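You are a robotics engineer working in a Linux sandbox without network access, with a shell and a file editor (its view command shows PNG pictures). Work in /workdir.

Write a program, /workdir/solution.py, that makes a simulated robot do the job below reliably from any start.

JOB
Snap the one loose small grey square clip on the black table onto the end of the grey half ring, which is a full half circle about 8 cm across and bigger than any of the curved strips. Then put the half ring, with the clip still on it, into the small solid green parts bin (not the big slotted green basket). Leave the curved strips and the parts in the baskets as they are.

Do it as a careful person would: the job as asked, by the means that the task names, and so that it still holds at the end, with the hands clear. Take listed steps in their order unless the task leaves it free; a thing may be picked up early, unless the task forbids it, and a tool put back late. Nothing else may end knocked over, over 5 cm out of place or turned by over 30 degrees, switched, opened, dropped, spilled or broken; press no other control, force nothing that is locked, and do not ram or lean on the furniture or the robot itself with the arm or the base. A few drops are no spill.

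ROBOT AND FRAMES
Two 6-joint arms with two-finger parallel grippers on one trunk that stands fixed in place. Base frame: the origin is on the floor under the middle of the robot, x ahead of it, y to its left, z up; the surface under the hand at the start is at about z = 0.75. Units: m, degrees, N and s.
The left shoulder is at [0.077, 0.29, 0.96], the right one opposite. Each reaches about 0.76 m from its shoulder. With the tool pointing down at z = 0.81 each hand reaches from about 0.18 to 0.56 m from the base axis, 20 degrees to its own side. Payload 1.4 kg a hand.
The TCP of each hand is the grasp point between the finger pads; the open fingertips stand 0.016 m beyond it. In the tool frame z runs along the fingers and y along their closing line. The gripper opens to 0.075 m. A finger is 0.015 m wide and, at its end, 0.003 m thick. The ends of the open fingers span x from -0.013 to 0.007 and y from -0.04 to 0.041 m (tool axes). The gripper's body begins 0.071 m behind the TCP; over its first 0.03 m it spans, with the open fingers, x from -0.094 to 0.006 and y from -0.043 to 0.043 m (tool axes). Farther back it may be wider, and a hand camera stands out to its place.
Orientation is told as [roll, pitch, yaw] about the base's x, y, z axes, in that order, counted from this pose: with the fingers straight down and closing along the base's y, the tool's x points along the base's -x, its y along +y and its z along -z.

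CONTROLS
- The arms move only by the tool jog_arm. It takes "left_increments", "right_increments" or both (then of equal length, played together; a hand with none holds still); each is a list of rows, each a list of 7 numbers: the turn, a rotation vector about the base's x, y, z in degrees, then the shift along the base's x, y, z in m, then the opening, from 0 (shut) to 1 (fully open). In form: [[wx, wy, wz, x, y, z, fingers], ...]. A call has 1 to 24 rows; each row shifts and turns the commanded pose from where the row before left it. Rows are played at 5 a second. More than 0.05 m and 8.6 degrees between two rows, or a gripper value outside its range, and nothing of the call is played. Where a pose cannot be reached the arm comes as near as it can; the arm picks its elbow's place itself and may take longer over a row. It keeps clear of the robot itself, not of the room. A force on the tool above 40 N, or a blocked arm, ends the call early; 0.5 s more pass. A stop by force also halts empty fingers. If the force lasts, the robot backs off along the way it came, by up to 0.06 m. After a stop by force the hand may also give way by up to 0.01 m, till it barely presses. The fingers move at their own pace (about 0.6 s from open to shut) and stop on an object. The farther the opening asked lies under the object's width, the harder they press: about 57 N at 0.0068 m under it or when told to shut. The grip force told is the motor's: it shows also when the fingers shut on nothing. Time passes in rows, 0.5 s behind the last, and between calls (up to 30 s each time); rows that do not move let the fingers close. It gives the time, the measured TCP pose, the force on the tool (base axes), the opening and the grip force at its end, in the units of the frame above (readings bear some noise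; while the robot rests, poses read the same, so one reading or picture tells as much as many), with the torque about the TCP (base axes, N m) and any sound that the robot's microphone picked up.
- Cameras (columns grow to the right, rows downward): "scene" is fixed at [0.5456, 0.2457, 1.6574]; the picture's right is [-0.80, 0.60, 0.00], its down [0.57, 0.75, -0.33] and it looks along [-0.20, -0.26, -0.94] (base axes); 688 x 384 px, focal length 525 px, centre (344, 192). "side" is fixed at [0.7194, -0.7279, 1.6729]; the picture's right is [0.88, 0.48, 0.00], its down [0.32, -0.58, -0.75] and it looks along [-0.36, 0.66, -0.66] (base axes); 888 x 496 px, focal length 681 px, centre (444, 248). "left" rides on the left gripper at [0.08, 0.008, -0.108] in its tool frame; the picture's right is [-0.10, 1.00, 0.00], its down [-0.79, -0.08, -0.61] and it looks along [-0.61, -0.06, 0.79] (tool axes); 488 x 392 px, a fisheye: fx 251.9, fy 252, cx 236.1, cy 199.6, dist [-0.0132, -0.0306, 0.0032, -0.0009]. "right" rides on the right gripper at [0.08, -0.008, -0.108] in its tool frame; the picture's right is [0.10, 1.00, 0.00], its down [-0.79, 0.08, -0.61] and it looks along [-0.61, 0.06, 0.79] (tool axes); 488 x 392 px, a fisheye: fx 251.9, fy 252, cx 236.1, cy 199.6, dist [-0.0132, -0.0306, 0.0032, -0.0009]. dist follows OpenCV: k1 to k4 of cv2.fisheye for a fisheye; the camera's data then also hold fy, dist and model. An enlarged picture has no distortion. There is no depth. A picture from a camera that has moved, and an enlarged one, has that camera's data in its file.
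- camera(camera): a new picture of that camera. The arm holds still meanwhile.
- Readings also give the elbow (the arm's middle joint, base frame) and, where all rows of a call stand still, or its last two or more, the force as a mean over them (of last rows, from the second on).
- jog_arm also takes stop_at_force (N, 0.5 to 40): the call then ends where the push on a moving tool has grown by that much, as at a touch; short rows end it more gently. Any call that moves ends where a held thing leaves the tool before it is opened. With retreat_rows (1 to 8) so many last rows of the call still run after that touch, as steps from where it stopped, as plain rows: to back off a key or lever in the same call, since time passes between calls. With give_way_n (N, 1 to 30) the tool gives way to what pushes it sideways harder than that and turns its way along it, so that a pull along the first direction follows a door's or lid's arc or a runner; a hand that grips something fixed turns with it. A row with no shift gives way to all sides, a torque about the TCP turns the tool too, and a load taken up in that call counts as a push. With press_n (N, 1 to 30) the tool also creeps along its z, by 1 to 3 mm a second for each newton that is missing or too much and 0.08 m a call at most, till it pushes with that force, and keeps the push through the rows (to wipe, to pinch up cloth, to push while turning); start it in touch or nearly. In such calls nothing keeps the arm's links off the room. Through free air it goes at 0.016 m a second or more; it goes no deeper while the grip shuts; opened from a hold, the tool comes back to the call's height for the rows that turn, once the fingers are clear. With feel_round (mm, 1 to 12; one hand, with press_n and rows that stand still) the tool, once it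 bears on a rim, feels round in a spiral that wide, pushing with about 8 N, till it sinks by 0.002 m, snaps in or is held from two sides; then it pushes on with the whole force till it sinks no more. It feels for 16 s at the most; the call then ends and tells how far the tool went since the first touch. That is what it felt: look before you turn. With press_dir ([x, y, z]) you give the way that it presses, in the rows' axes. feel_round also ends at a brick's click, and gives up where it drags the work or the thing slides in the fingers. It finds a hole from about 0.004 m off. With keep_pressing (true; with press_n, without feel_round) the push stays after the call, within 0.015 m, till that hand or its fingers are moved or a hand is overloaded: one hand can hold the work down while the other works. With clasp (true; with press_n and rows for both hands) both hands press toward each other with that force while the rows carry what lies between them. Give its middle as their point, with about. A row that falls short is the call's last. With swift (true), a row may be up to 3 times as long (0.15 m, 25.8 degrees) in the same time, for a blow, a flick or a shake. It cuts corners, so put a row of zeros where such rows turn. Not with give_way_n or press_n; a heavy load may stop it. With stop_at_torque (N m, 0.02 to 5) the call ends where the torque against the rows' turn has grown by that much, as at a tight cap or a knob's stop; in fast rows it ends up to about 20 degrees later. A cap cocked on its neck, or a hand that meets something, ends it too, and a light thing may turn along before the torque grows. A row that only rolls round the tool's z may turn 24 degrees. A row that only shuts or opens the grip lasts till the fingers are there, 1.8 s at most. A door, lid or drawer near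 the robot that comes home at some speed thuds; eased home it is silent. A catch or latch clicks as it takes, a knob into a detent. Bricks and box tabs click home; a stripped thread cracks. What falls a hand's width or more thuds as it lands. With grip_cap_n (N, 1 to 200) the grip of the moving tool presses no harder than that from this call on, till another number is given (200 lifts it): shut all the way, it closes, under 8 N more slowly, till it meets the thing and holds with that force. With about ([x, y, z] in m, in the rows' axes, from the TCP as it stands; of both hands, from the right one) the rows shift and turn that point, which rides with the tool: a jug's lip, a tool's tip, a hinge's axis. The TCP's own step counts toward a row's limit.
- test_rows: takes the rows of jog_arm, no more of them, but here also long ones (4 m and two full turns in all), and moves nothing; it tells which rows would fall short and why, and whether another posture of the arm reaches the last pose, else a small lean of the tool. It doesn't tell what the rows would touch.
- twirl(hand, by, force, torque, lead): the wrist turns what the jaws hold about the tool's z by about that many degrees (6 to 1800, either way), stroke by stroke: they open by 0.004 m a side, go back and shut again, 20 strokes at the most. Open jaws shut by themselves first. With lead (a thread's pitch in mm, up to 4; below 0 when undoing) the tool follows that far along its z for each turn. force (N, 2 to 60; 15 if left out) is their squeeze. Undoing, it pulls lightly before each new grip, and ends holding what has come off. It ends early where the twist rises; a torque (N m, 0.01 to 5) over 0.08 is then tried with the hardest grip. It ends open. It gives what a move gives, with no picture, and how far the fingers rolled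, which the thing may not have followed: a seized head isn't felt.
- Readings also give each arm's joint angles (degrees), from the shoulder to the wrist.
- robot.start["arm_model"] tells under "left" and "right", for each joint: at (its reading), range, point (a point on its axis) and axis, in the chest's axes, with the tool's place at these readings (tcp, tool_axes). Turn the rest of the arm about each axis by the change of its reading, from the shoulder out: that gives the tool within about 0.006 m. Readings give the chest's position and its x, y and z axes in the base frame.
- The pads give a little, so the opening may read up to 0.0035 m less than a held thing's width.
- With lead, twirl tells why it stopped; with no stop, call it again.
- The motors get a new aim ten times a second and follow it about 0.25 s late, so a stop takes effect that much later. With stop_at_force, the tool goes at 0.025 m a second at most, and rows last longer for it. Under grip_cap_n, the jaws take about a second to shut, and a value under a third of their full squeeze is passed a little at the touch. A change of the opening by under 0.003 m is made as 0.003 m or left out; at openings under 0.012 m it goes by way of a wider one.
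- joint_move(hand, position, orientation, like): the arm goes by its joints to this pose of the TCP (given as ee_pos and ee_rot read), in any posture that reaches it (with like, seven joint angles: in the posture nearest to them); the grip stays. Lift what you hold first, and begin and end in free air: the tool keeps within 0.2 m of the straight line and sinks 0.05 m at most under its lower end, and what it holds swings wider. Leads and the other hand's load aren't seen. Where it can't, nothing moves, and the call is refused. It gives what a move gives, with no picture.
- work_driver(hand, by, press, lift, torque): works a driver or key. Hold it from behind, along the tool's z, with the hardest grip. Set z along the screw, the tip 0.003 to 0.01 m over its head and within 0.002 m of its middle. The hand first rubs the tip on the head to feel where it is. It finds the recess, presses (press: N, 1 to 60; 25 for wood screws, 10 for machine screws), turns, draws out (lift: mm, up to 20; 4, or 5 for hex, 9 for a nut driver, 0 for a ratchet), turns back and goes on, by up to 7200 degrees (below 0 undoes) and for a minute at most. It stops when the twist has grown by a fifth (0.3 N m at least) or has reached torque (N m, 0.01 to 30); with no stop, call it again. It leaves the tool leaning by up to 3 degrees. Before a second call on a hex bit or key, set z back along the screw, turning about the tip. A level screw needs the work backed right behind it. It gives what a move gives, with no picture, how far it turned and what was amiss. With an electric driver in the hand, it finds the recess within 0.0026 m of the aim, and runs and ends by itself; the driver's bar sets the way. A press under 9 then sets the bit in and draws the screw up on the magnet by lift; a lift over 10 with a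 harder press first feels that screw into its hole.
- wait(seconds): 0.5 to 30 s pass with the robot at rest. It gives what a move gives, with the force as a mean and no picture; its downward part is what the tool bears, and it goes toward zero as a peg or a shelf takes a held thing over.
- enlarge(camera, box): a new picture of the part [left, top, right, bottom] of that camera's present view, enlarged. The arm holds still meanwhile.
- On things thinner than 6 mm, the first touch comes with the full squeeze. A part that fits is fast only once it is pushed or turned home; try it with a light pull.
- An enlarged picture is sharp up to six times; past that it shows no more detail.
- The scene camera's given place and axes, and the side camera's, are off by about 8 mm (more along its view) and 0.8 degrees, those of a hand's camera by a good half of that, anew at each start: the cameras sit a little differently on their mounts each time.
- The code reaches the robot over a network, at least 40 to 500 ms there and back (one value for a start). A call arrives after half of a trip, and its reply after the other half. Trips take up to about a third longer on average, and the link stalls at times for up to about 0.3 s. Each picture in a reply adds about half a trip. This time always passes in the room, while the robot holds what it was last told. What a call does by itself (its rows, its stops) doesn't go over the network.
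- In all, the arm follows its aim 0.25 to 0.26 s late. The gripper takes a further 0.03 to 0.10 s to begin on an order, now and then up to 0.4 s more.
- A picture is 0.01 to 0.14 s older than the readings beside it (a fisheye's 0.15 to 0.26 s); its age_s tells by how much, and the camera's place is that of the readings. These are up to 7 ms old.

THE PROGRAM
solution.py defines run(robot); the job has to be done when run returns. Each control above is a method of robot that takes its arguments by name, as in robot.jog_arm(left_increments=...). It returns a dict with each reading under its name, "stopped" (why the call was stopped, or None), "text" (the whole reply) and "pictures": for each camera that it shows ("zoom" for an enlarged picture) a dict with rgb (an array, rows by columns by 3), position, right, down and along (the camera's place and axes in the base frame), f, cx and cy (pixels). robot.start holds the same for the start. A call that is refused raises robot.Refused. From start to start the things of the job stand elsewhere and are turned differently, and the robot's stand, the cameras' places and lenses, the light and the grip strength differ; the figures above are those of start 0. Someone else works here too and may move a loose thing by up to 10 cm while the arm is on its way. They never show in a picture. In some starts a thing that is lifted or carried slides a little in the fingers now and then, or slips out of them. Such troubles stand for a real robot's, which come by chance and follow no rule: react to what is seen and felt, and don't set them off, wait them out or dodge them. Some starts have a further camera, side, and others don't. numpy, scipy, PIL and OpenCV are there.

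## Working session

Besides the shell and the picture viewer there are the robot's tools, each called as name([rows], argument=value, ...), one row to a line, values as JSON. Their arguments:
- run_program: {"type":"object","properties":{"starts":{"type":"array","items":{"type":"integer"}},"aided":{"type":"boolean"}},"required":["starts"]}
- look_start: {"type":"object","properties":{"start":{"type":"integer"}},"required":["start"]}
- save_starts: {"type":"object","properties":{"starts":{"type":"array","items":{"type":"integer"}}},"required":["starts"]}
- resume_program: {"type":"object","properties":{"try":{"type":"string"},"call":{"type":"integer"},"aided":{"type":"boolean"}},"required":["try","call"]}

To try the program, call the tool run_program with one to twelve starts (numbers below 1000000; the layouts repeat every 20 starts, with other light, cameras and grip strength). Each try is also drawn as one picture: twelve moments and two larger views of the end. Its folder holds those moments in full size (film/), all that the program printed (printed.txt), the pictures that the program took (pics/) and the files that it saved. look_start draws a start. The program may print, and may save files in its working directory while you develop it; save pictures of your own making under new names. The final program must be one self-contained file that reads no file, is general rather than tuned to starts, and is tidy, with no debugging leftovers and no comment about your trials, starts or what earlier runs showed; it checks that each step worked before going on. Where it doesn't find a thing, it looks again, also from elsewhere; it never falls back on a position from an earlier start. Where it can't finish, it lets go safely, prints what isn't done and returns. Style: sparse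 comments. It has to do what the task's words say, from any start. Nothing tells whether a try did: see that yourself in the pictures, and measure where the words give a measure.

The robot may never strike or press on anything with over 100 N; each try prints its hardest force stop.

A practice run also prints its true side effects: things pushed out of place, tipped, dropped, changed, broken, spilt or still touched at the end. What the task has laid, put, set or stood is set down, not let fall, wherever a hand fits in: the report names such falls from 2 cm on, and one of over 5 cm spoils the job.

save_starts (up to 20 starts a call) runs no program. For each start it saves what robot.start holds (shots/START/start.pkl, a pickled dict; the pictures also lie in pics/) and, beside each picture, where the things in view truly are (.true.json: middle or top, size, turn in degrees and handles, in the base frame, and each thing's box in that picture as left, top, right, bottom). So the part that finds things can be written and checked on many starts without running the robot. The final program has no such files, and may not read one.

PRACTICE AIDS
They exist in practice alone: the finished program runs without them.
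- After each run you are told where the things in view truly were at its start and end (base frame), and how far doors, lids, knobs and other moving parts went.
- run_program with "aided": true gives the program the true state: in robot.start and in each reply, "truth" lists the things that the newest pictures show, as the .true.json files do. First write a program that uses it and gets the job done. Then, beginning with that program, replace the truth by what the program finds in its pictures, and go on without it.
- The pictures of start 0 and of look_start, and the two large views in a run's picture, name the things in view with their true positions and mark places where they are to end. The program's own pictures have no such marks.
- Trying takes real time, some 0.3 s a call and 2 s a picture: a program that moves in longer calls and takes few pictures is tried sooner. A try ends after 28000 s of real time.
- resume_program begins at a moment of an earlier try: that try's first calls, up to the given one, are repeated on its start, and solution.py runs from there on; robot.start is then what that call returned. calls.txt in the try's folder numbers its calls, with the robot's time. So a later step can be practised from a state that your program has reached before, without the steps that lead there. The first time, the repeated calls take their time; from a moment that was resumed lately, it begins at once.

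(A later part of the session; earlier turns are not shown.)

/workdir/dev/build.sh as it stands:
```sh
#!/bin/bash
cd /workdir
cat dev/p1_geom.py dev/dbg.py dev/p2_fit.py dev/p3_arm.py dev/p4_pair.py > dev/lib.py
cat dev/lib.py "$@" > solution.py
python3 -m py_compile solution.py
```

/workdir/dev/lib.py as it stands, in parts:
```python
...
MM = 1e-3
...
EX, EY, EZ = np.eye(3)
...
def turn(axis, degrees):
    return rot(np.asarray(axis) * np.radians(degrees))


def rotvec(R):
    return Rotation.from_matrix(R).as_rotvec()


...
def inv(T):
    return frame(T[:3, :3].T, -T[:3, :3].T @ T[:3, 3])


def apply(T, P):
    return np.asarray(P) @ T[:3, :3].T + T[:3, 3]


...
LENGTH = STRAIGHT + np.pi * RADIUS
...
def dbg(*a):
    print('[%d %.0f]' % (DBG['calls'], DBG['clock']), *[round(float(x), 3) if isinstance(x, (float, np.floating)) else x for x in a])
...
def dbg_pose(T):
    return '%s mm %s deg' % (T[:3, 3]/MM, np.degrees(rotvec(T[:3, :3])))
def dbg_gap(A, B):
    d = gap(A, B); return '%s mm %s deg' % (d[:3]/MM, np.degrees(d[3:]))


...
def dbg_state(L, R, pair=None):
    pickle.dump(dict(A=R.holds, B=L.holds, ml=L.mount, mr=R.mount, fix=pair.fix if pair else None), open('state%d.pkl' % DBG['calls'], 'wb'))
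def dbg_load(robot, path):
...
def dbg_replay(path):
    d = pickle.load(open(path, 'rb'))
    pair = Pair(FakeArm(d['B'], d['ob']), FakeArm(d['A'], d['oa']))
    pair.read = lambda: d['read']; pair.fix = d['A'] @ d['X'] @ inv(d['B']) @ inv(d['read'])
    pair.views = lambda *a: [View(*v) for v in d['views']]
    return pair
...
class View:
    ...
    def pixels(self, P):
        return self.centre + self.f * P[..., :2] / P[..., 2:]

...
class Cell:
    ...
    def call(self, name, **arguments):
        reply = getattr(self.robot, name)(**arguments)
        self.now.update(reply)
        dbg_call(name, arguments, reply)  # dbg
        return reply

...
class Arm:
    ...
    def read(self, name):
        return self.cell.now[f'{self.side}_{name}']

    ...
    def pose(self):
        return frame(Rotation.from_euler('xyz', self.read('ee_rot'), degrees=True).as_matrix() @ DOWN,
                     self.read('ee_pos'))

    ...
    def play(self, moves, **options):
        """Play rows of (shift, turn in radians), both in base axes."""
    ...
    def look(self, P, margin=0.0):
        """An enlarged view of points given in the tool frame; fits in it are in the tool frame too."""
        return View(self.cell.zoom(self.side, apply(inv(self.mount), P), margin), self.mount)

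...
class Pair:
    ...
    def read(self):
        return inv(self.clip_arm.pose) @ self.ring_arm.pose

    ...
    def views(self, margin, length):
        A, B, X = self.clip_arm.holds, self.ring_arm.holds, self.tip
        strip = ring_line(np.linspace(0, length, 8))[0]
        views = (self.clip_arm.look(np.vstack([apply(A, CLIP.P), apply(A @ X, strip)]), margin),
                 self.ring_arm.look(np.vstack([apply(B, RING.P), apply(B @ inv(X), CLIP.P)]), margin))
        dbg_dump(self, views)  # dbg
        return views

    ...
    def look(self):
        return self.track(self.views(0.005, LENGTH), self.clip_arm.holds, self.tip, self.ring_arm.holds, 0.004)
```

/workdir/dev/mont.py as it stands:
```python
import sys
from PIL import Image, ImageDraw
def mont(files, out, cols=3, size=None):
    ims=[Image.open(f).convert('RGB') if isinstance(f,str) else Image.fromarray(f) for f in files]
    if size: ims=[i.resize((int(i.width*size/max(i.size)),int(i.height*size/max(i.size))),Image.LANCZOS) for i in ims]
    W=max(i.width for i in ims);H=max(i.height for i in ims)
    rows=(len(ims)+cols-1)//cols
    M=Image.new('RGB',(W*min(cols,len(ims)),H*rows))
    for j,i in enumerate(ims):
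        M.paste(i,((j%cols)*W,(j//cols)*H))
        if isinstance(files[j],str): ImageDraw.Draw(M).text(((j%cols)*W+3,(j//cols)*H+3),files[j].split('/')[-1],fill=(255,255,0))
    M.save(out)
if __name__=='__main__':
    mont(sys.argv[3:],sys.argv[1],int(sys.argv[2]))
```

resume_program(try="runs/011_start0", call=77)

```text
start 0: the program ran to its end; ended at 174 s after 49 calls; force stops 0; side effects: half ring is still touched; clip is still touched; picture: runs/012_start0/film.png
truly, at the start (base frame, m): half ring middle [0.402, -0.025, 0.754], turned -103.0 degrees; green spare bin middle [0.527, 0.166, 0.787], turned -178.0 degrees; grey clip middle [0.377, -0.17, 0.752], turned -90.0 degrees; counter key middle [0.429, -0.29, 0.808], slid to -0.0 (shut 0.0, open 0.006); tally counter middle [0.425, -0.29, 0.773], turned -90.0 degrees; reset knob middle [0.427, -0.319, 0.78], turned to -0.0 degrees (shut 0.0, open 360.0)
truly, at the end (base frame, m): half ring middle [0.298, 0.006, 0.798], turned -82.0 degrees; green spare bin middle [0.527, 0.166, 0.787], turned -178.0 degrees; grey clip middle [0.335, -0.02, 0.822], turned -82.0 degrees; counter key middle [0.429, -0.29, 0.808], slid to -0.0 (shut 0.0, open 0.006); tally counter middle [0.425, -0.29, 0.773], turned -90.0 degrees; reset knob middle [0.427, -0.319, 0.78], turned to -0.0 degrees (shut 0.0, open 360.0); curved strip middle [0.682, 0.041, 0.751], turned -147.0 degrees; small screwdriver middle [0.666, -0.235, 0.757], turned -140.0 degrees; curved strip middle [0.744, 0.004, 0.76], turned 150.0 degrees; short curved strip middle [0.748, -0.028, 0.751], turned 18.0 degrees; short curved strip middle [0.729, 0.083, 0.754], turned 159.0 degrees; long curved strip middle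 [0.737, 0.059, 0.767], turned 125.0 degrees; short curved strip middle [0.745, 0.025, 0.756], turned -32.0 degrees; short curved strip middle [0.743, 0.043, 0.756], turned -37.0 degrees; short curved strip middle [0.722, 0.118, 0.756], turned 145.0 degrees; short curved strip middle [0.754, 0.013, 0.761], turned -109.0 degrees
truly, parts that move: counter key slides from 0 (shut) to 6 (open) mm: -0 at the start, -0 to -0 on the way, -0 at the end; reset knob turns from 0 (shut) to 360 (open) degrees: -0 at the start, -0 to -0 on the way, -0 at the end
[21.73  3.15 -4.93]
lev [0.43 0.43 0.51 0.26 0.19 0.05] dq for x [ 0.99 -0.91  1.6  -0.44  0.22  0.1 ] y [ 0.51  1.56 -0.35 -0.84  0.11  0.05] z [ 0.72  0.08 -1.67  0.69  0.16  0.07]
x fast [20.49 -1.69 -1.96] [20.07 -1.83 -1.55] [20.15 -1.78 -1.77] [20.76 -1.74 -1.78] [20.57 -1.82 -0.91] [20.53 -1.48 -0.97]
x slow [21.15 -1.6  -1.78] [21.05 -1.69 -0.89] [20.58 -1.77 -1.33] [20.12 -1.83 -0.82] [20.02 -1.77 -0.75] [19.78 -1.66 -0.34]
m [-0.36 -1.    4.92] [-0.32 -1.47  1.98]
joint fast [21.19 -1.51 -0.14] [20.85 -1.47  0.39] [20.03 -1.74 -0.  ] [21.26 -1.36 -0.08] [19.62 -1.41  1.06] [20.74 -1.06 -1.72]
joint mid [19.73 -1.54 -0.95] [20.2  -1.68 -1.94] [19.79 -2.15 -2.25] [18.18 -1.92 -1.57] [19.66 -1.73 -2.04] [18.61 -2.37 -2.37]
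joint slow [18.24 -2.4  -1.52] [17.97 -1.79 -1.43] [17.29 -1.81 -1.69] [16.3  -1.18 -0.54] [16.17 -0.5  -1.14] [16.46 -0.45 -1.32]
y ramp [15.55 -0.09  0.24] [16.25  0.89 -0.93] [16.67  1.05 -2.29] [16.86  1.43 -2.41] [16.81  1.55  0.18] [16.04  1.69 -1.16]
z ramp [16.03  1.65 -1.67] [16.43  1.48 -0.91] [15.48  1.61 -1.26] [16.56  1.38 -2.07] [16.29  1.26 -1.97] [15.26  1.02 -0.7 ]
still [15.26  0.91 -0.87] [15.25  0.83 -0.82] [15.14  0.9  -0.74] [15.14  0.9  -0.74] [15.13  0.81 -0.69] [15.03  0.82 -0.7 ]
```

```bash
cd /workdir; cat > dev/e3.py <<'E'


def run(robot):
    cell, L, R, pair = dbg_load(robot, '011_start0/state77.pkl')
    slope = 0.4
    way = np.array([-1, 0, slope])
    def stroke(change, w=np.zeros(3)):
        C = (R.pose @ R.holds)[:3, :3]
        tip = (L.pose @ L.holds)[:3, 3]
        back = np.r_[C @ (change - way * 0.02) + np.cross(C @ w, L.pose[:3, 3] - tip), C @ w]
        L.play([back / 2] * 2 + [np.zeros(6)] + [np.r_[C @ way * 0.02 / 5, 0, 0, 0]] * 5)
        dbg('read', dbg_pose(pair.tip), L.read('contact_force') @ C, R.read('contact_force') @ C)
        pair.look()
    def aim(x): return np.array([x, 0, -0.9 + (6.18 - x) * slope]) * MM
    pitch = turn(EY, 2)
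    stroke(aim(11) - pair.tip[:3, 3])
    for k in range(4):
        stroke(aim(9.5) - pair.tip[:3, 3], rotvec(pitch @ pair.tip[:3, :3].T) * (k < 2))
    dbg_state(L, R, pair)
    stroke(aim(1.5) - pair.tip[:3, 3])
    dbg_state(L, R, pair)
E
dev/build.sh dev/e3.py
```

```text
(no output)
```

resume_program(try="runs/011_start0", call=77)

```text
start 0: the program ran to its end; ended at 100 s after 18 calls; force stops 0; side effects: half ring is still touched; clip is still touched; picture: runs/013_start0/film.png
truly, at the start (base frame, m): half ring middle [0.402, -0.025, 0.754], turned -103.0 degrees; green spare bin middle [0.527, 0.166, 0.787], turned -178.0 degrees; grey clip middle [0.377, -0.17, 0.752], turned -90.0 degrees; counter key middle [0.429, -0.29, 0.808], slid to -0.0 (shut 0.0, open 0.006); tally counter middle [0.425, -0.29, 0.773], turned -90.0 degrees; reset knob middle [0.427, -0.319, 0.78], turned to -0.0 degrees (shut 0.0, open 360.0)
truly, at the end (base frame, m): half ring middle [0.313, 0.007, 0.802], turned -83.0 degrees; green spare bin middle [0.527, 0.166, 0.787], turned -178.0 degrees; grey clip middle [0.336, -0.021, 0.823], turned -82.0 degrees; counter key middle [0.429, -0.29, 0.808], slid to -0.0 (shut 0.0, open 0.006); tally counter middle [0.425, -0.29, 0.773], turned -90.0 degrees; reset knob middle [0.427, -0.319, 0.78], turned to -0.0 degrees (shut 0.0, open 360.0); curved strip middle [0.682, 0.041, 0.751], turned -147.0 degrees; small screwdriver middle [0.666, -0.235, 0.757], turned -140.0 degrees; curved strip middle [0.744, 0.004, 0.76], turned 150.0 degrees; short curved strip middle [0.748, -0.028, 0.751], turned 18.0 degrees; short curved strip middle [0.729, 0.083, 0.754], turned 159.0 degrees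; long curved strip middle [0.737, 0.059, 0.767], turned 125.0 degrees; short curved strip middle [0.745, 0.025, 0.756], turned -32.0 degrees; short curved strip middle [0.743, 0.043, 0.756], turned -37.0 degrees; short curved strip middle [0.722, 0.118, 0.756], turned 145.0 degrees; short curved strip middle [0.754, 0.013, 0.761], turned -109.0 degrees
truly, parts that move: counter key slides from 0 (shut) to 6 (open) mm: -0 at the start, -0 to -0 on the way, -0 at the end; reset knob turns from 0 (shut) to 360 (open) degrees: -0 at the start, -0 to -0 on the way, -0 at the end
[78 84] read [13.36 -0.05 -3.7 ] mm [-0.14 -0.19  0.89] deg [ 3.1  -2.09 -1.12] [-0.08 -1.3   1.63]
[80 84] pair [0.69 0.88 0.67 0.74] X [14.02  0.23 -2.94] mm [-0.02  0.09  0.89] deg
[81 87] read [ 8.08 -0.33 -2.62] mm [ 0.41  1.93 -0.04] deg [ 3.99 -1.8  -1.95] [-0.19 -1.04  0.96]
[83 87] pair [0.68 0.86 0.68 0.71] X [ 8.42 -0.62 -2.21] mm [ 0.25  2.01 -0.15] deg
[84 90] read [11.41  0.29 -2.33] mm [ 0.35  2.17 -0.08] deg [ 4.41 -2.74 -2.71] [ 0.1  -0.43  0.43]
[86 90] pair [0.67 0.85 0.7  0.73] X [11.21  0.33 -2.57] mm [ 0.42  2.17 -0.27] deg
[87 93] read [ 8.47  0.21 -2.69] mm [ 0.15  2.14 -0.18] deg [ 3.1  -1.49 -1.28] [ 0.21 -1.51  0.81]
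[89 93] pair [0.68 0.8  0.7  0.7 ] X [ 8.51  0.19 -2.4 ] mm [-0.12  1.78  0.09] deg
[90 96] read [ 9.32 -0.03 -0.39] mm [-0.08  1.78  0.  ] deg [ 2.69 -2.19 -2.16] [ 0.91 -0.2   1.1 ]
[92 96] pair [0.66 0.79 0.7  0.71] X [ 9.43  0.33 -0.8 ] mm [-0.14  1.86 -0.05] deg
[93 99] read [ 1.8   0.18 -0.87] mm [-0.19  1.71 -0.21] deg [ 4.08 -2.3  -1.98] [ 0.41 -0.79  1.14]
[95 99] pair [0.69 0.84 0.65 0.7 ] X [ 2.18 -0.41  0.12] mm [ 0.02  1.57 -0.2 ] deg
```

```bash
cd /workdir; python3 dev/mont.py /tmp/m.png 1 runs/013_start0/*c095_pair*
```

```text
(no output)
```

View /tmp/m.png

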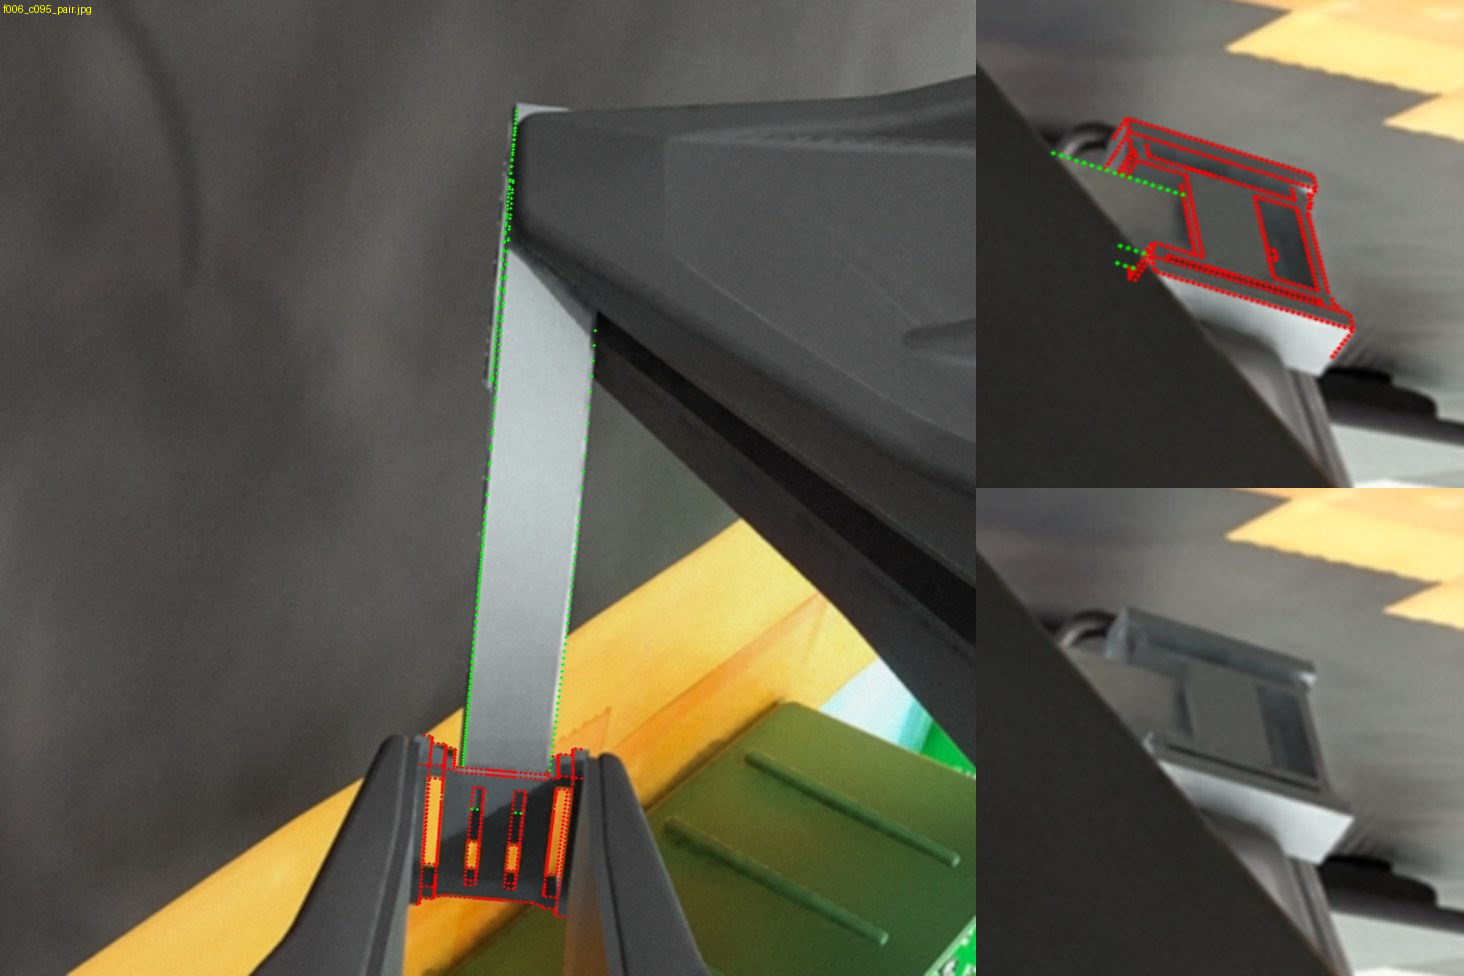

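```bash
cd /workdir; cat > dev/e4.py <<'E'


def run(robot):
    cell, L, R, pair = dbg_load(robot, '013_start0/state95.pkl')
    C = (R.pose @ R.holds)[:3, :3]
    A0, B0 = R.holds, L.holds
    for k in range(14):
        L.play([np.r_[C @ EX * -0.002, 0, 0, 0]] + [np.zeros(6)] * 2)
        dbg('read', dbg_pose(pair.tip), L.read('contact_force') @ C, R.read('contact_force') @ C, '%.4f %.4f' % (L.opening, R.opening))
        if k % 2:
            pair.look(); dbg('slip', dbg_gap(A0, R.holds), dbg_gap(B0, L.holds))
            dbg_state(L, R, pair)
E
dev/build.sh dev/e4.py
```

```text
(no output)
```

resume_program(try="runs/013_start0", call=95)

```text
start 0: the program ran to its end; ended at 121 s after 28 calls; force stops 0; side effects: half ring is still touched; clip is still touched; picture: runs/014_start0/film.png
truly, at the start (base frame, m): half ring middle [0.402, -0.025, 0.754], turned -103.0 degrees; green spare bin middle [0.527, 0.166, 0.787], turned -178.0 degrees; grey clip middle [0.377, -0.17, 0.752], turned -90.0 degrees; counter key middle [0.429, -0.29, 0.808], slid to -0.0 (shut 0.0, open 0.006); tally counter middle [0.425, -0.29, 0.773], turned -90.0 degrees; reset knob middle [0.427, -0.319, 0.78], turned to -0.0 degrees (shut 0.0, open 360.0)
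truly, at the end (base frame, m): half ring middle [0.327, 0.005, 0.801], turned -86.0 degrees; green spare bin middle [0.527, 0.166, 0.787], turned -178.0 degrees; grey clip middle [0.343, -0.024, 0.822], turned -83.0 degrees; counter key middle [0.429, -0.29, 0.808], slid to -0.0 (shut 0.0, open 0.006); tally counter middle [0.425, -0.29, 0.773], turned -90.0 degrees; reset knob middle [0.427, -0.319, 0.78], turned to -0.0 degrees (shut 0.0, open 360.0); curved strip middle [0.682, 0.041, 0.751], turned -147.0 degrees; small screwdriver middle [0.666, -0.235, 0.757], turned -140.0 degrees; curved strip middle [0.744, 0.004, 0.76], turned 150.0 degrees; short curved strip middle [0.748, -0.028, 0.751], turned 18.0 degrees; short curved strip middle [0.729, 0.083, 0.754], turned 159.0 degrees; short curved strip middle [0.745, 0.025, 0.756], turned -32.0 degrees; long curved strip middle [0.737, 0.059, 0.767], turned 125.0 degrees; short curved strip middle [0.743, 0.043, 0.756], turned -37.0 degrees; short curved strip middle [0.722, 0.118, 0.756], turned 145.0 degrees; short curved strip middle [0.754, 0.013, 0.761], turned -109.0 degrees
truly, parts that move: counter key slides from 0 (shut) to 6 (open) mm: -0 at the start, -0 to -0 on the way, -0 at the end; reset knob turns from 0 (shut) to 360 (open) degrees: -0 at the start, -0 to -0 on the way, -0 at the end
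  1.96 -0.18] deg [ 3.49 -2.06 -0.55] [ 0.31 -0.9   1.34] 0.0025 0.0134
[101 105] read [-4.14 -0.23 -0.19] mm [ 0.13  1.97 -0.37] deg [ 4.19 -2.37 -0.47] [ 0.01 -0.56  1.48] 0.0025 0.0134
[103 105] pair [0.61 0.82 0.65 0.73] X [-3.96 -0.18 -0.16] mm [-0.02  1.6  -0.05] deg
[103 105] slip [ 0.24 -0.01  0.33] mm [ 0.   -0.03 -0.25] deg [0.07 0.06 0.04] mm [-0.05  0.13 -0.04] deg
[104 107] read [-4.12 -0.07 -0.25] mm [-0.1   1.52 -0.4 ] deg [ 2.8  -1.06 -0.14] [ 0.21 -0.24  0.89] 0.0025 0.0134
[105 108] read [-4.04 -0.01 -0.67] mm [-0.12  1.33 -0.74] deg [ 3.49 -2.27 -1.38] [ 0.4  -1.32  0.9 ] 0.0025 0.0134
[107 108] pair [0.66 0.84 0.67 0.71] X [-4.03 -0.04 -0.02] mm [ 0.07  1.52 -1.23] deg
[107 108] slip [-0.21  0.06 -0.42] mm [ 0.16  0.33 -0.03] deg [ 0.1  -0.03  0.08] mm [ 0.09  0.15 -0.02] deg
[108 110] read [-4.15 -0.01 -0.22] mm [ 0.17  1.51 -1.64] deg [ 4.19 -2.15 -0.86] [ 0.7  -0.79  0.78] 0.0025 0.0134
[109 112] read [-3.95  0.3  -0.18] mm [ 0.1   1.37 -1.99] deg [ 4.69 -2.15 -0.86] [-0.39 -0.29  1.17] 0.0025 0.0134
[111 112] pair [0.64 0.86 0.64 0.72] X [-3.92 -0.02 -0.15] mm [ 0.04  1.2  -1.91] deg
[111 112] slip [-0.16  0.   -0.23] mm [ 0.14  0.4  -0.13] deg [0.08 0.09 0.06] mm [-0.01  0.13 -0.09] deg
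[112 113] read [-4.23 -0.1  -0.06] mm [ 0.09  1.2  -2.  ] deg [ 5.89 -2.54 -0.73] [ 0.31 -0.56  1.48] 0.0025 0.0134
[113 115] read [-4.59  0.34  0.22] mm [ 0.13  1.17 -2.14] deg [ 6.89 -2.82 -0.79] [ 0.31 -1.44  1.96] 0.0025 0.0134
[115 115] pair [0.64 0.84 0.65 0.71] X [-3.99 -0.01 -0.05] mm [ 0.09  1.06 -1.95] deg
[115 115] slip [-0.15  0.01 -0.23] mm [ 0.12  0.35 -0.09] deg [0.08 0.02 0.07] mm [-0.    0.11  0.07] deg
[116 116] read [-4.38 -0.14 -0.2 ] mm [-0.02  0.97 -2.13] deg [ 6.89 -1.49 -0.97] [0.81 0.12 0.88] 0.0025 0.0134
[117 118] read [-4.5  -0.18 -0.48] mm [-0.08  1.04 -2.14] deg [ 6.19 -2.66 -1.62] [-0.19 -0.31  1.31] 0.0025 0.0134
[119 118] pair [0.64 0.82 0.63 0.72] X [-3.94 -0.04 -0.16] mm [-0.13  1.15 -1.93] deg
[119 118] slip [-0.03  0.03 -0.06] mm [ 0.21  0.27 -0.1 ] deg [0.02 0.01 0.04] mm [-0.24  0.05  0.39] deg
[120 120] read [-3.94  0.2  -0.07] mm [-0.07  1.07 -2.14] deg [ 5.89 -3.29 -0.58] [0.41 0.49 1.6 ] 0.0025 0.0134
[121 121] read [-3.93  0.33 -0.07] mm [-0.27  0.94 -2.41] deg [ 5.99 -2.81 -0.42] [-0.49  0.43  1.16] 0.0025 0.0134
[123 121] pair [0.65 0.84 0.66 0.72] X [-3.93 -0.   -0.2 ] mm [-0.29  1.01 -1.95] deg
[123 121] slip [-0.   -0.02  0.  ] mm [ 0.21  0.25 -0.04] deg [-0.03 -0.26 -0.04] mm [-0.4  -0.03  0.78] deg
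```

```bash
cd /workdir; head -8 runs/014_start0/printed.txt | cut -c1-200; grep -i -E "click|sound|TEXT|STOP" runs/014_start0/printed.txt; python3 dev/mont.py /tmp/m.png 1 runs/014_start0/*c123_pair*
```

```text
[96 101] read [ 0.45 -0.08  0.7 ] mm [ 0.02  1.57 -0.2 ] deg [ 3.08 -2.28 -2.46] [-1.09 -0.51  1.21] 0.0025 0.0134
[97 102] read [-1.55  0.24  0.7 ] mm [-0.07  1.56 -0.24] deg [ 2.89 -1.63 -1.33] [-0.19 -0.48  1.42] 0.0025 0.0134
[99 102] pair [0.65 0.83 0.67 0.71] X [-1.7   0.06  0.46] mm [ 0.17  2.02 -0.27] deg
[99 102] slip [0.04 0.   0.03] mm [ 0.19  0.22 -0.23] deg [0.15 0.19 0.19] mm [ 0.19  0.3  -0.15] deg
[100 104] read [-3.07 -0.1   0.03] mm [ 0.14  1.96 -0.18] deg [ 3.49 -2.06 -0.55] [ 0.31 -0.9   1.34] 0.0025 0.0134
[101 105] read [-4.14 -0.23 -0.19] mm [ 0.13  1.97 -0.37] deg [ 4.19 -2.37 -0.47] [ 0.01 -0.56  1.48] 0.0025 0.0134
[103 105] pair [0.61 0.82 0.65 0.73] X [-3.96 -0.18 -0.16] mm [-0.02  1.6  -0.05] deg
[103 105] slip [ 0.24 -0.01  0.33] mm [ 0.   -0.03 -0.25] deg [0.07 0.06 0.04] mm [-0.05  0.13 -0.04] deg
```

View /tmp/m.png

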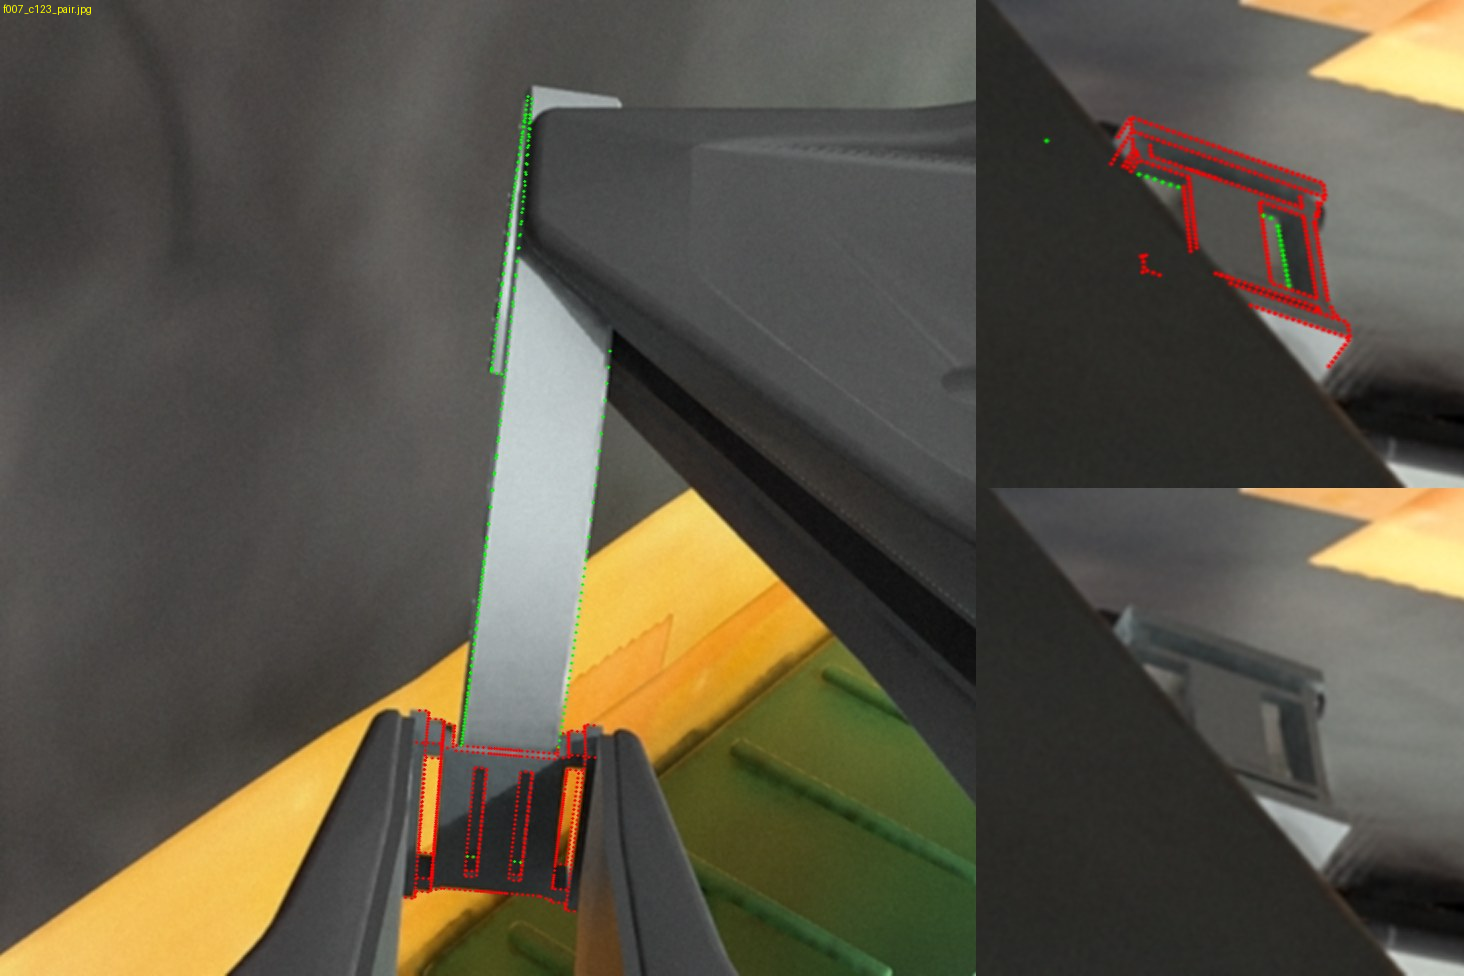

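```bash
cd /workdir; cat > dev/e4.py <<'E'


def run(robot):
    cell, L, R, pair = dbg_load(robot, '014_start0/state103.pkl')
    C = (R.pose @ R.holds)[:3, :3]
    A0, B0, L0, R0 = R.holds, L.holds, L.pose, R.pose
    log = []
    for k in range(14):
        d = C @ EX * 0.004
        r = cell.call('jog_arm', left_increments=[[0, 0, 0, *map(float, -d), 0]] + [[0] * 7] * 3, right_increments=[[0, 0, 0, *map(float, d), 0]] + [[0] * 7] * 3)
        log.append({k: v for k, v in r.items() if k != 'pictures'})
        dbg(4 * (k + 1), 'L', (L.pose - L0)[:3, 3] @ C / MM, L.read('contact_force') @ C, 'R', (R.pose - R0)[:3, 3] @ C / MM, R.read('contact_force') @ C, '%.4f' % L.opening)
        if k % 3 == 1:
            pair.look(); dbg('slip', dbg_gap(A0, R.holds), dbg_gap(B0, L.holds))
            dbg_state(L, R, pair)
        if r['stopped'] or 'click' in r['text']: break
    pair.look(); dbg('slip', dbg_gap(A0, R.holds), dbg_gap(B0, L.holds))
    dbg_state(L, R, pair)
    pickle.dump(log, open('log.pkl', 'wb'))
E
dev/build.sh dev/e4.py
```

```text
(no output)
```

resume_program(try="runs/014_start0", call=103)

```text
start 0: the program ran to its end; ended at 130 s after 26 calls; force stops 0; side effects: half ring is still touched; clip is still touched; picture: runs/015_start0/film.png
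truly, at the start (base frame, m): half ring middle [0.402, -0.025, 0.754], turned -103.0 degrees; green spare bin middle [0.527, 0.166, 0.787], turned -178.0 degrees; grey clip middle [0.377, -0.17, 0.752], turned -90.0 degrees; counter key middle [0.429, -0.29, 0.808], slid to -0.0 (shut 0.0, open 0.006); tally counter middle [0.425, -0.29, 0.773], turned -90.0 degrees; reset knob middle [0.427, -0.319, 0.78], turned to -0.0 degrees (shut 0.0, open 360.0)
truly, at the end (base frame, m): half ring middle [0.319, 0.0, 0.8], turned -86.0 degrees; green spare bin middle [0.527, 0.166, 0.787], turned -178.0 degrees; grey clip middle [0.334, -0.028, 0.822], turned -83.0 degrees; counter key middle [0.429, -0.29, 0.808], slid to -0.0 (shut 0.0, open 0.006); tally counter middle [0.425, -0.29, 0.773], turned -90.0 degrees; reset knob middle [0.427, -0.319, 0.78], turned to -0.0 degrees (shut 0.0, open 360.0); curved strip middle [0.682, 0.041, 0.751], turned -147.0 degrees; small screwdriver middle [0.666, -0.235, 0.757], turned -140.0 degrees; curved strip middle [0.744, 0.004, 0.76], turned 150.0 degrees; short curved strip middle [0.748, -0.028, 0.751], turned 18.0 degrees; short curved strip middle [0.745, 0.025, 0.756], turned -32.0 degrees; short curved strip middle [0.729, 0.083, 0.754], turned 159.0 degrees; long curved strip middle [0.737, 0.059, 0.767], turned 125.0 degrees; short curved strip middle [0.743, 0.043, 0.756], turned -37.0 degrees; short curved strip middle [0.722, 0.118, 0.756], turned 145.0 degrees; short curved strip middle [0.754, 0.013, 0.761], turned -109.0 degrees
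truly, parts that move: counter key slides from 0 (shut) to 6 (open) mm: -0 at the start, -0 to -0 on the way, -0 at the end; reset knob turns from 0 (shut) to 360 (open) degrees: -0 at the start, -0 to -0 on the way, -0 at the end
25
[105 109] 8 L [ 0.19  1.31 -1.27] [ 5.4  -2.16 -1.44] R [ 1.88  2.68 -1.25] [-4.91  1.91 -0.7 ] 0.0025
[107 109] pair [0.65 0.84 0.65 0.75] X [-4.24  0.01  0.18] mm [ 0.16  0.48 -1.87] deg
[107 109] slip [-0.53  0.02 -0.79] mm [0.09 0.46 0.05] deg [ 0.02 -0.37  0.05] mm [ 0.34 -0.03  0.17] deg
[108 111] 12 L [ 0.48  1.75 -1.7 ] [ 6.9  -2.86 -1.93] R [ 2.98  3.52 -1.1 ] [-5.21  1.41 -0.71] 0.0025
[109 112] 16 L [-0.02  1.72 -1.56] [ 8.3  -1.71 -1.52] R [ 3.38  4.08 -1.01] [-6.72  2.08 -1.3 ] 0.0025
[110 114] 20 L [ 0.39  2.01 -0.79] [ 8.   -2.02 -1.79] R [4.88 4.49 0.28] [-8.02  2.62 -1.91] 0.0027
[112 114] pair [0.64 0.91 0.52 0.73] X [-4.25  0.03  0.23] mm [-0.19 -0.06 -2.01] deg
[112 114] slip [-0.36  0.03 -0.58] mm [0.14 0.09 0.2 ] deg [-0.07 -1.75 -0.22] mm [-0.12 -0.29  2.03] deg
[113 116] 24 L [-0.72  2.79 -0.71] [ 9.01 -2.98 -1.25] R [4.88 5.19 0.41] [-8.02  3.05 -1.11] 0.0027
[114 117] 28 L [-1.12  3.06 -0.66] [ 9.   -3.27 -2.02] R [5.38 5.5  0.68] [-8.82  3.69 -1.06] 0.0027
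[115 119] 32 L [-1.11  3.55  0.22] [10.91 -3.48 -0.06] R [6.08 6.18 1.3 ] [-8.92  3.3  -1.28] 0.0027
[117 119] pair [0.66 0.59 0.46 0.72] X [-4.64  0.52  0.66] mm [-1.14 -2.01 -2.58] deg
[117 119] slip [0.12 0.03 0.16] mm [ 0.25 -0.59 -0.31] deg [-0.06 -3.52 -0.4 ] mm [-0.33 -0.53  4.37] deg
[118 121] 36 L [-2.22  4.46  0.32] [11.11 -3.89 -1.36] R [5.78 6.76 1.26] [-9.83  4.2  -1.54] 0.0029
[119 122] 40 L [-2.42  4.75  0.74] [13.21 -3.52 -1.38] R [6.68 7.05 2.03] [-11.22   3.54  -1.08] 0.0032
[120 124] 44 L [-2.71  4.72  0.88] [12.7  -4.03 -2.11] R [7.38 7.45 2.24] [-11.33   4.83  -1.49] 0.0034
[122 124] pair [0.65 0.47 0.48 0.68] X [-6.35  1.02 -0.42] mm [-0.54 -5.42 -3.48] deg
[122 124] slip [-0.38  0.04 -0.65] mm [ 0.23 -0.28 -0.49] deg [-1.45 -4.69  0.07] mm [ 0.17 -2.46  6.48] deg
[123 126] 48 L [-3.02  4.71  0.52] [14.22 -4.75 -0.89] R [8.18 7.54 2.18] [-12.83   4.42  -1.19] 0.0036
[124 127] 52 L [-3.52  4.79  0.47] [14.51 -4.07 -1.49] R [8.38 7.54 2.54] [-13.23   3.94  -1.71] 0.0038
[125 129] 56 L [-3.62  5.59  0.4 ] [15.21 -3.77 -0.72] R [9.28 8.26 2.16] [-13.63   4.05  -1.54] 0.0040
[127 129] pair [0.72 0.37 0.42 0.36] X [-7.47  1.36  0.09] mm [-0.38 -9.64 -3.95] deg
[127 129] slip [-0.29  0.06 -0.6 ] mm [ 0.26 -0.99 -0.35] deg [-1.5  -8.37  0.68] mm [ 4.65 -2.05  7.5 ] deg
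[129 129] pair [0.62 0.82 0.4  0.32] X [-8.21  0.02 -1.9 ] mm [-0.59 -9.09 -1.68] deg
[129 129] slip [-0.37  0.01 -0.57] mm [ 0.24 -0.92 -0.43] deg [-2.18 -7.53  0.61] mm [ 4.49 -3.06  7.14] deg
```

```bash
cd /workdir; cat > dev/crop.py <<'E'
import sys; sys.path.insert(0,'dev')
from lib import *
from mont import mont
ims=[]
for f in sys.argv[1:]:
    p=dbg_replay(f); v=p.views()
    A,B,X=p.clip_arm.holds,p.ring_arm.holds,p.tip
    for view,T in ((v[0],A),(v[1],B@inv(X))):
        uv=view.pixels(apply(inv(view.T)@T,np.zeros(3))); h=int(view.f*0.014/0.15)
        u,w=np.clip(uv.astype(int),h,488-h)
        c=view.rgb[w-h:w+h,u-h:u+h].astype(float); c=(c/ max(1,np.percentile(c,95)))**0.7*230
        ims.append(cv2.resize(np.clip(c,0,255).astype(np.uint8),(400,400),interpolation=cv2.INTER_CUBIC))
mont(ims,'/tmp/m.png',4)
E
python3 dev/crop.py runs/015_start0/views107.pkl runs/015_start0/views117.pkl runs/015_start0/views122.pkl runs/015_start0/views129.pkl
```

```text
(no output)
```

View /tmp/m.png

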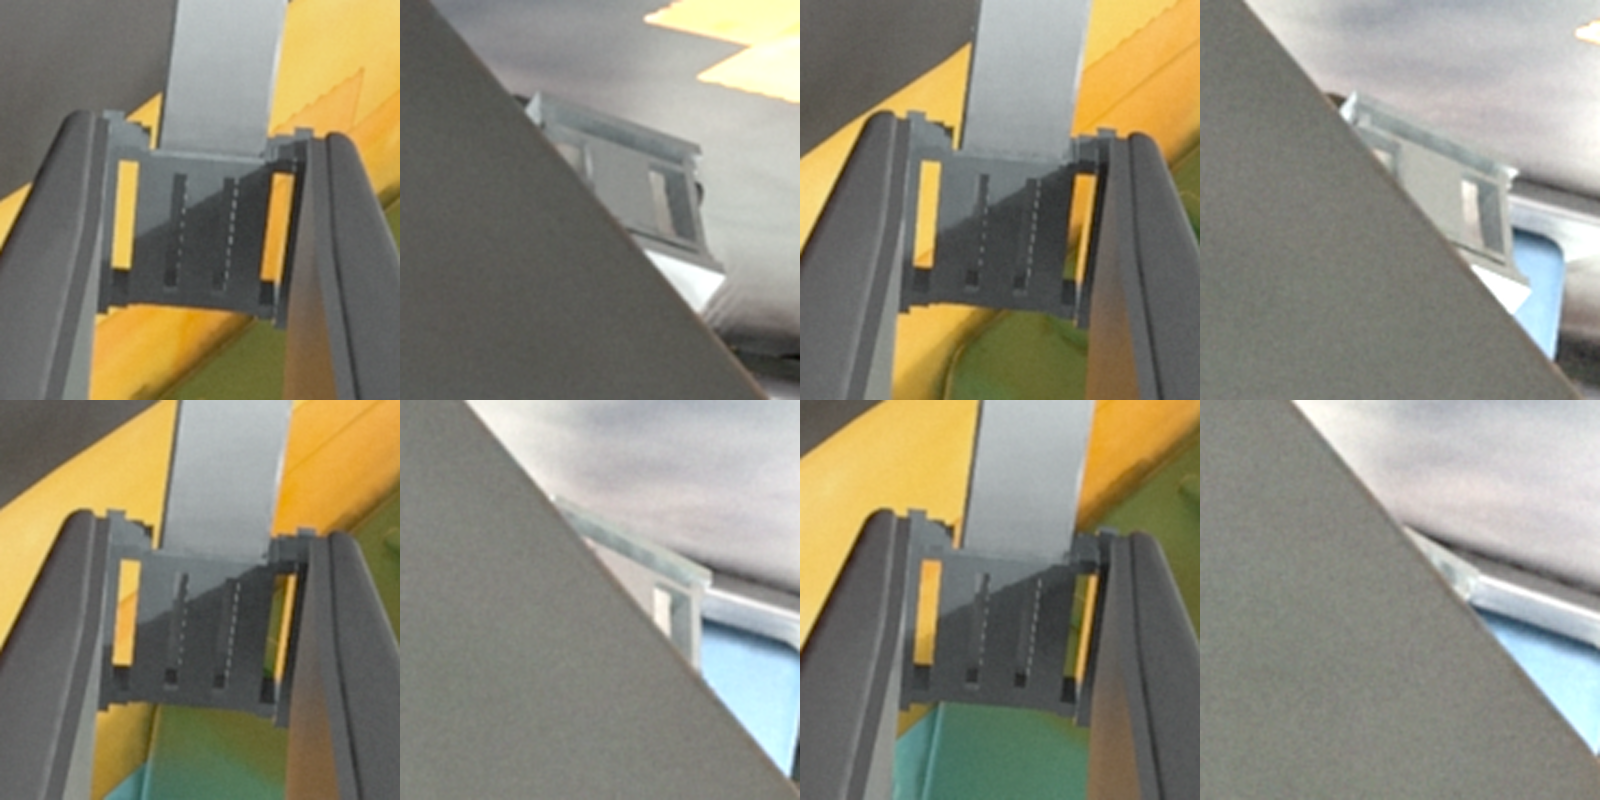

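```bash
cd /workdir; cat > dev/e5.py <<'E'


def run(robot):
    cell, L, R, pair = dbg_load(robot, '015_start0/state129.pkl')
    C = (R.pose @ R.holds)[:3, :3]
    A0, B0, L0, R0 = R.holds, L.holds, L.pose, R.pose
    done = 56
    for k, mm in enumerate([20, 20, 10, 6, 4, 4, 4, 4, 4, 4, 4]):
        d = -C @ EX * mm * MM / 2; done -= mm
        r = cell.call('jog_arm', left_increments=[[0, 0, 0, *map(float, -d), 0]] * 2 + [[0] * 7] * 3, right_increments=[[0, 0, 0, *map(float, d), 0]] * 2 + [[0] * 7] * 3)
        dbg(done, 'L', (L.pose - L0)[:3, 3] @ C / MM, L.read('contact_force') @ C, 'R', (R.pose - R0)[:3, 3] @ C / MM, R.read('contact_force') @ C, '%.4f' % L.opening)
        if k in (3, 6, 10): pair.views(0.005, LENGTH)
E
dev/build.sh dev/e5.py
```

```text
(no output)
```

resume_program(try="runs/015_start0", call=129)

```text
start 0: the program ran to its end; ended at 149 s after 17 calls; force stops 0; side effects: half ring is still touched; clip is still touched; picture: runs/016_start0/film.png
truly, at the start (base frame, m): half ring middle [0.402, -0.025, 0.754], turned -103.0 degrees; green spare bin middle [0.527, 0.166, 0.787], turned -178.0 degrees; grey clip middle [0.377, -0.17, 0.752], turned -90.0 degrees; counter key middle [0.429, -0.29, 0.808], slid to -0.0 (shut 0.0, open 0.006); tally counter middle [0.425, -0.29, 0.773], turned -90.0 degrees; reset knob middle [0.427, -0.319, 0.78], turned to -0.0 degrees (shut 0.0, open 360.0)
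truly, at the end (base frame, m): half ring middle [0.322, 0.004, 0.803], turned -78.0 degrees; green spare bin middle [0.527, 0.166, 0.787], turned -178.0 degrees; grey clip middle [0.337, -0.021, 0.827], turned -80.0 degrees; counter key middle [0.429, -0.29, 0.808], slid to -0.0 (shut 0.0, open 0.006); tally counter middle [0.425, -0.29, 0.773], turned -90.0 degrees; reset knob middle [0.427, -0.319, 0.78], turned to -0.0 degrees (shut 0.0, open 360.0); curved strip middle [0.682, 0.041, 0.751], turned -147.0 degrees; small screwdriver middle [0.666, -0.235, 0.757], turned -140.0 degrees; curved strip middle [0.744, 0.004, 0.76], turned 150.0 degrees; short curved strip middle [0.748, -0.028, 0.751], turned 18.0 degrees; short curved strip middle [0.729, 0.083, 0.754], turned 159.0 degrees; long curved strip middle [0.737, 0.059, 0.767], turned 125.0 degrees; short curved strip middle [0.745, 0.025, 0.756], turned -32.0 degrees; short curved strip middle [0.743, 0.043, 0.756], turned -37.0 degrees; short curved strip middle [0.722, 0.118, 0.756], turned 145.0 degrees; short curved strip middle [0.754, 0.013, 0.761], turned -109.0 degrees
truly, parts that move: counter key slides from 0 (shut) to 6 (open) mm: -0 at the start, -0 to -0 on the way, -0 at the end; reset knob turns from 0 (shut) to 360 (open) degrees: -0 at the start, -0 to -0 on the way, -0 at the end
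[130 131] 36 L [-0.98  1.17  1.25] [3.2  0.78 5.18] R [-4.08 -0.64 -0.46] [-3.45 -0.04 -2.74] 0.0034
[131 133] 16 L [-0.51 -0.13  1.42] [-0.75  1.44  2.47] R [-7.88 -3.51 -0.82] [ 0.14 -0.04 -2.36] 0.0027
[132 135] 6 L [ 0.57 -0.85  1.62] [-2.71  2.51  2.77] R [-10.28  -4.47  -0.29] [ 2.54 -0.54 -1.51] 0.0027
[133 136] 0 L [ 0.87 -1.13  1.63] [-3.63  2.13  2.8 ] R [-11.41  -5.55  -0.89] [ 4.1  -1.33 -1.83] 0.0027
[136 138] -4 L [ 0.87 -1.37  2.32] [-4.72  2.04  3.35] R [-11.74  -6.75  -0.02] [ 4.35 -2.23 -1.48] 0.0027
[137 140] -8 L [ 1.53 -2.43  3.35] [-3.34  2.47  2.96] R [-12.64  -8.48   0.55] [ 5.23 -1.53 -1.26] 0.0027
[138 142] -12 L [ 2.27 -2.13  3.86] [-5.75  2.29  3.52] R [-13.07  -8.79   0.73] [ 5.11 -2.57 -0.48] 0.0027
[141 144] -16 L [ 2.45 -2.15  4.02] [-5.74  2.96  2.75] R [-13.79  -9.39   0.83] [ 6.58 -1.76 -1.53] 0.0027
[142 145] -20 L [ 3.83 -3.43  4.19] [-7.07  2.81  2.18] R [-13.56 -10.71   0.61] [ 6.58 -1.86 -0.82] 0.0027
[143 147] -24 L [ 4.36 -4.26  4.01] [-7.07  3.5   0.76] R [-14.12 -11.95   0.22] [ 9.12 -2.1  -0.27] 0.0027
[144 149] -28 L [ 5.08 -4.4   4.6 ] [-8.6   2.15  1.58] R [-14.13 -12.27   0.97] [ 9.63 -1.9   0.41] 0.0027
```

```bash
cd /workdir; cat > dev/e5.py <<'E'


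def run(robot):
    cell, L, R, pair = dbg_load(robot, '014_start0/state103.pkl')
    C = (R.pose @ R.holds)[:3, :3]
    A0, B0, L0, R0 = R.holds, L.holds, L.pose, R.pose
    done = 0
    for k, mm in enumerate([3] * 7):
        d = -C @ EX * mm * MM / 2; done -= mm
        r = cell.call('jog_arm', left_increments=[[0, 0, 0, *map(float, -d), 0]] * 2 + [[0] * 7] * 3, right_increments=[[0, 0, 0, *map(float, d), 0]] * 2 + [[0] * 7] * 3)
        dbg(done, 'L', (L.pose - L0)[:3, 3] @ C / MM, L.read('contact_force') @ C, 'R', (R.pose - R0)[:3, 3] @ C / MM, R.read('contact_force') @ C, '%.4f' % L.opening)
        if k in (2, 6): pair.look()
E
dev/build.sh dev/e5.py
```

```text
(no output)
```

resume_program(try="runs/014_start0", call=103)

```text
start 0: the program ran to its end; ended at 118 s after 11 calls; force stops 0; side effects: half ring is still touched; clip is still touched; picture: runs/017_start0/film.png
truly, at the start (base frame, m): half ring middle [0.402, -0.025, 0.754], turned -103.0 degrees; green spare bin middle [0.527, 0.166, 0.787], turned -178.0 degrees; grey clip middle [0.377, -0.17, 0.752], turned -90.0 degrees; counter key middle [0.429, -0.29, 0.808], slid to -0.0 (shut 0.0, open 0.006); tally counter middle [0.425, -0.29, 0.773], turned -90.0 degrees; reset knob middle [0.427, -0.319, 0.78], turned to -0.0 degrees (shut 0.0, open 360.0)
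truly, at the end (base frame, m): half ring middle [0.302, 0.009, 0.796], turned -84.0 degrees; green spare bin middle [0.527, 0.166, 0.787], turned -178.0 degrees; grey clip middle [0.354, -0.018, 0.822], turned -82.0 degrees; counter key middle [0.429, -0.29, 0.808], slid to -0.0 (shut 0.0, open 0.006); tally counter middle [0.425, -0.29, 0.773], turned -90.0 degrees; reset knob middle [0.427, -0.319, 0.78], turned to -0.0 degrees (shut 0.0, open 360.0); curved strip middle [0.682, 0.041, 0.751], turned -147.0 degrees; small screwdriver middle [0.666, -0.235, 0.757], turned -140.0 degrees; curved strip middle [0.744, 0.004, 0.76], turned 150.0 degrees; short curved strip middle [0.748, -0.028, 0.751], turned 18.0 degrees; short curved strip middle [0.729, 0.083, 0.754], turned 159.0 degrees; long curved strip middle [0.737, 0.059, 0.767], turned 125.0 degrees; short curved strip middle [0.745, 0.025, 0.756], turned -32.0 degrees; short curved strip middle [0.743, 0.043, 0.756], turned -37.0 degrees; short curved strip middle [0.722, 0.118, 0.756], turned 145.0 degrees; short curved strip middle [0.754, 0.013, 0.761], turned -109.0 degrees
truly, parts that move: counter key slides from 0 (shut) to 6 (open) mm: -0 at the start, -0 to -0 on the way, -0 at the end; reset knob turns from 0 (shut) to 360 (open) degrees: -0 at the start, -0 to -0 on the way, -0 at the end
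[104 107] -3 L [0.8  0.15 0.38] [ 1.1  -0.56 -0.47] R [-0.7   0.21 -0.39] [ 1.91 -0.71  1.58] 0.0025
[105 109] -6 L [ 1.5   0.37 -0.02] [-2.59  0.15  1.12] R [-2.71  0.41 -1.13] [ 4.11 -0.96  1.02] 0.0025
[106 111] -9 L [ 4.09  1.45 -0.77] [-1.6   1.6   1.45] R [-4.31  1.04 -1.43] [ 3.6  -0.45  0.18] 0.0025
[108 111] pair [0.66 0.86 0.42 0.69] X [ 2.97 -0.05 -1.05] mm [-1.11  3.09 -0.07] deg
[109 113] -12 L [ 7.58  2.39 -1.92] [-3.51  1.9   0.15] R [-7.61  1.   -1.28] [ 2.5  -0.45 -1.03] 0.0025
[110 115] -15 L [13.36  3.69 -3.44] [-2.1  1.7  0.9] R [-12.8   -1.12  -0.4 ] [ 3.61 -0.72  0.85] 0.0025
[111 116] -18 L [15.47  3.13 -2.7 ] [-3.7   2.2   1.65] R [-15.6   -1.15  -1.47] [ 3.21 -1.2   0.33] 0.0025
[112 118] -21 L [19.27  3.5  -2.73] [-2.4   1.62  1.32] R [-18.7   -1.64  -1.61] [ 4.61 -1.38  0.94] 0.0025
[114 118] pair [0.7  0.96 0.7  0.73] X [30.65  2.94  0.19] mm [-0.78  2.   -1.52] deg
```

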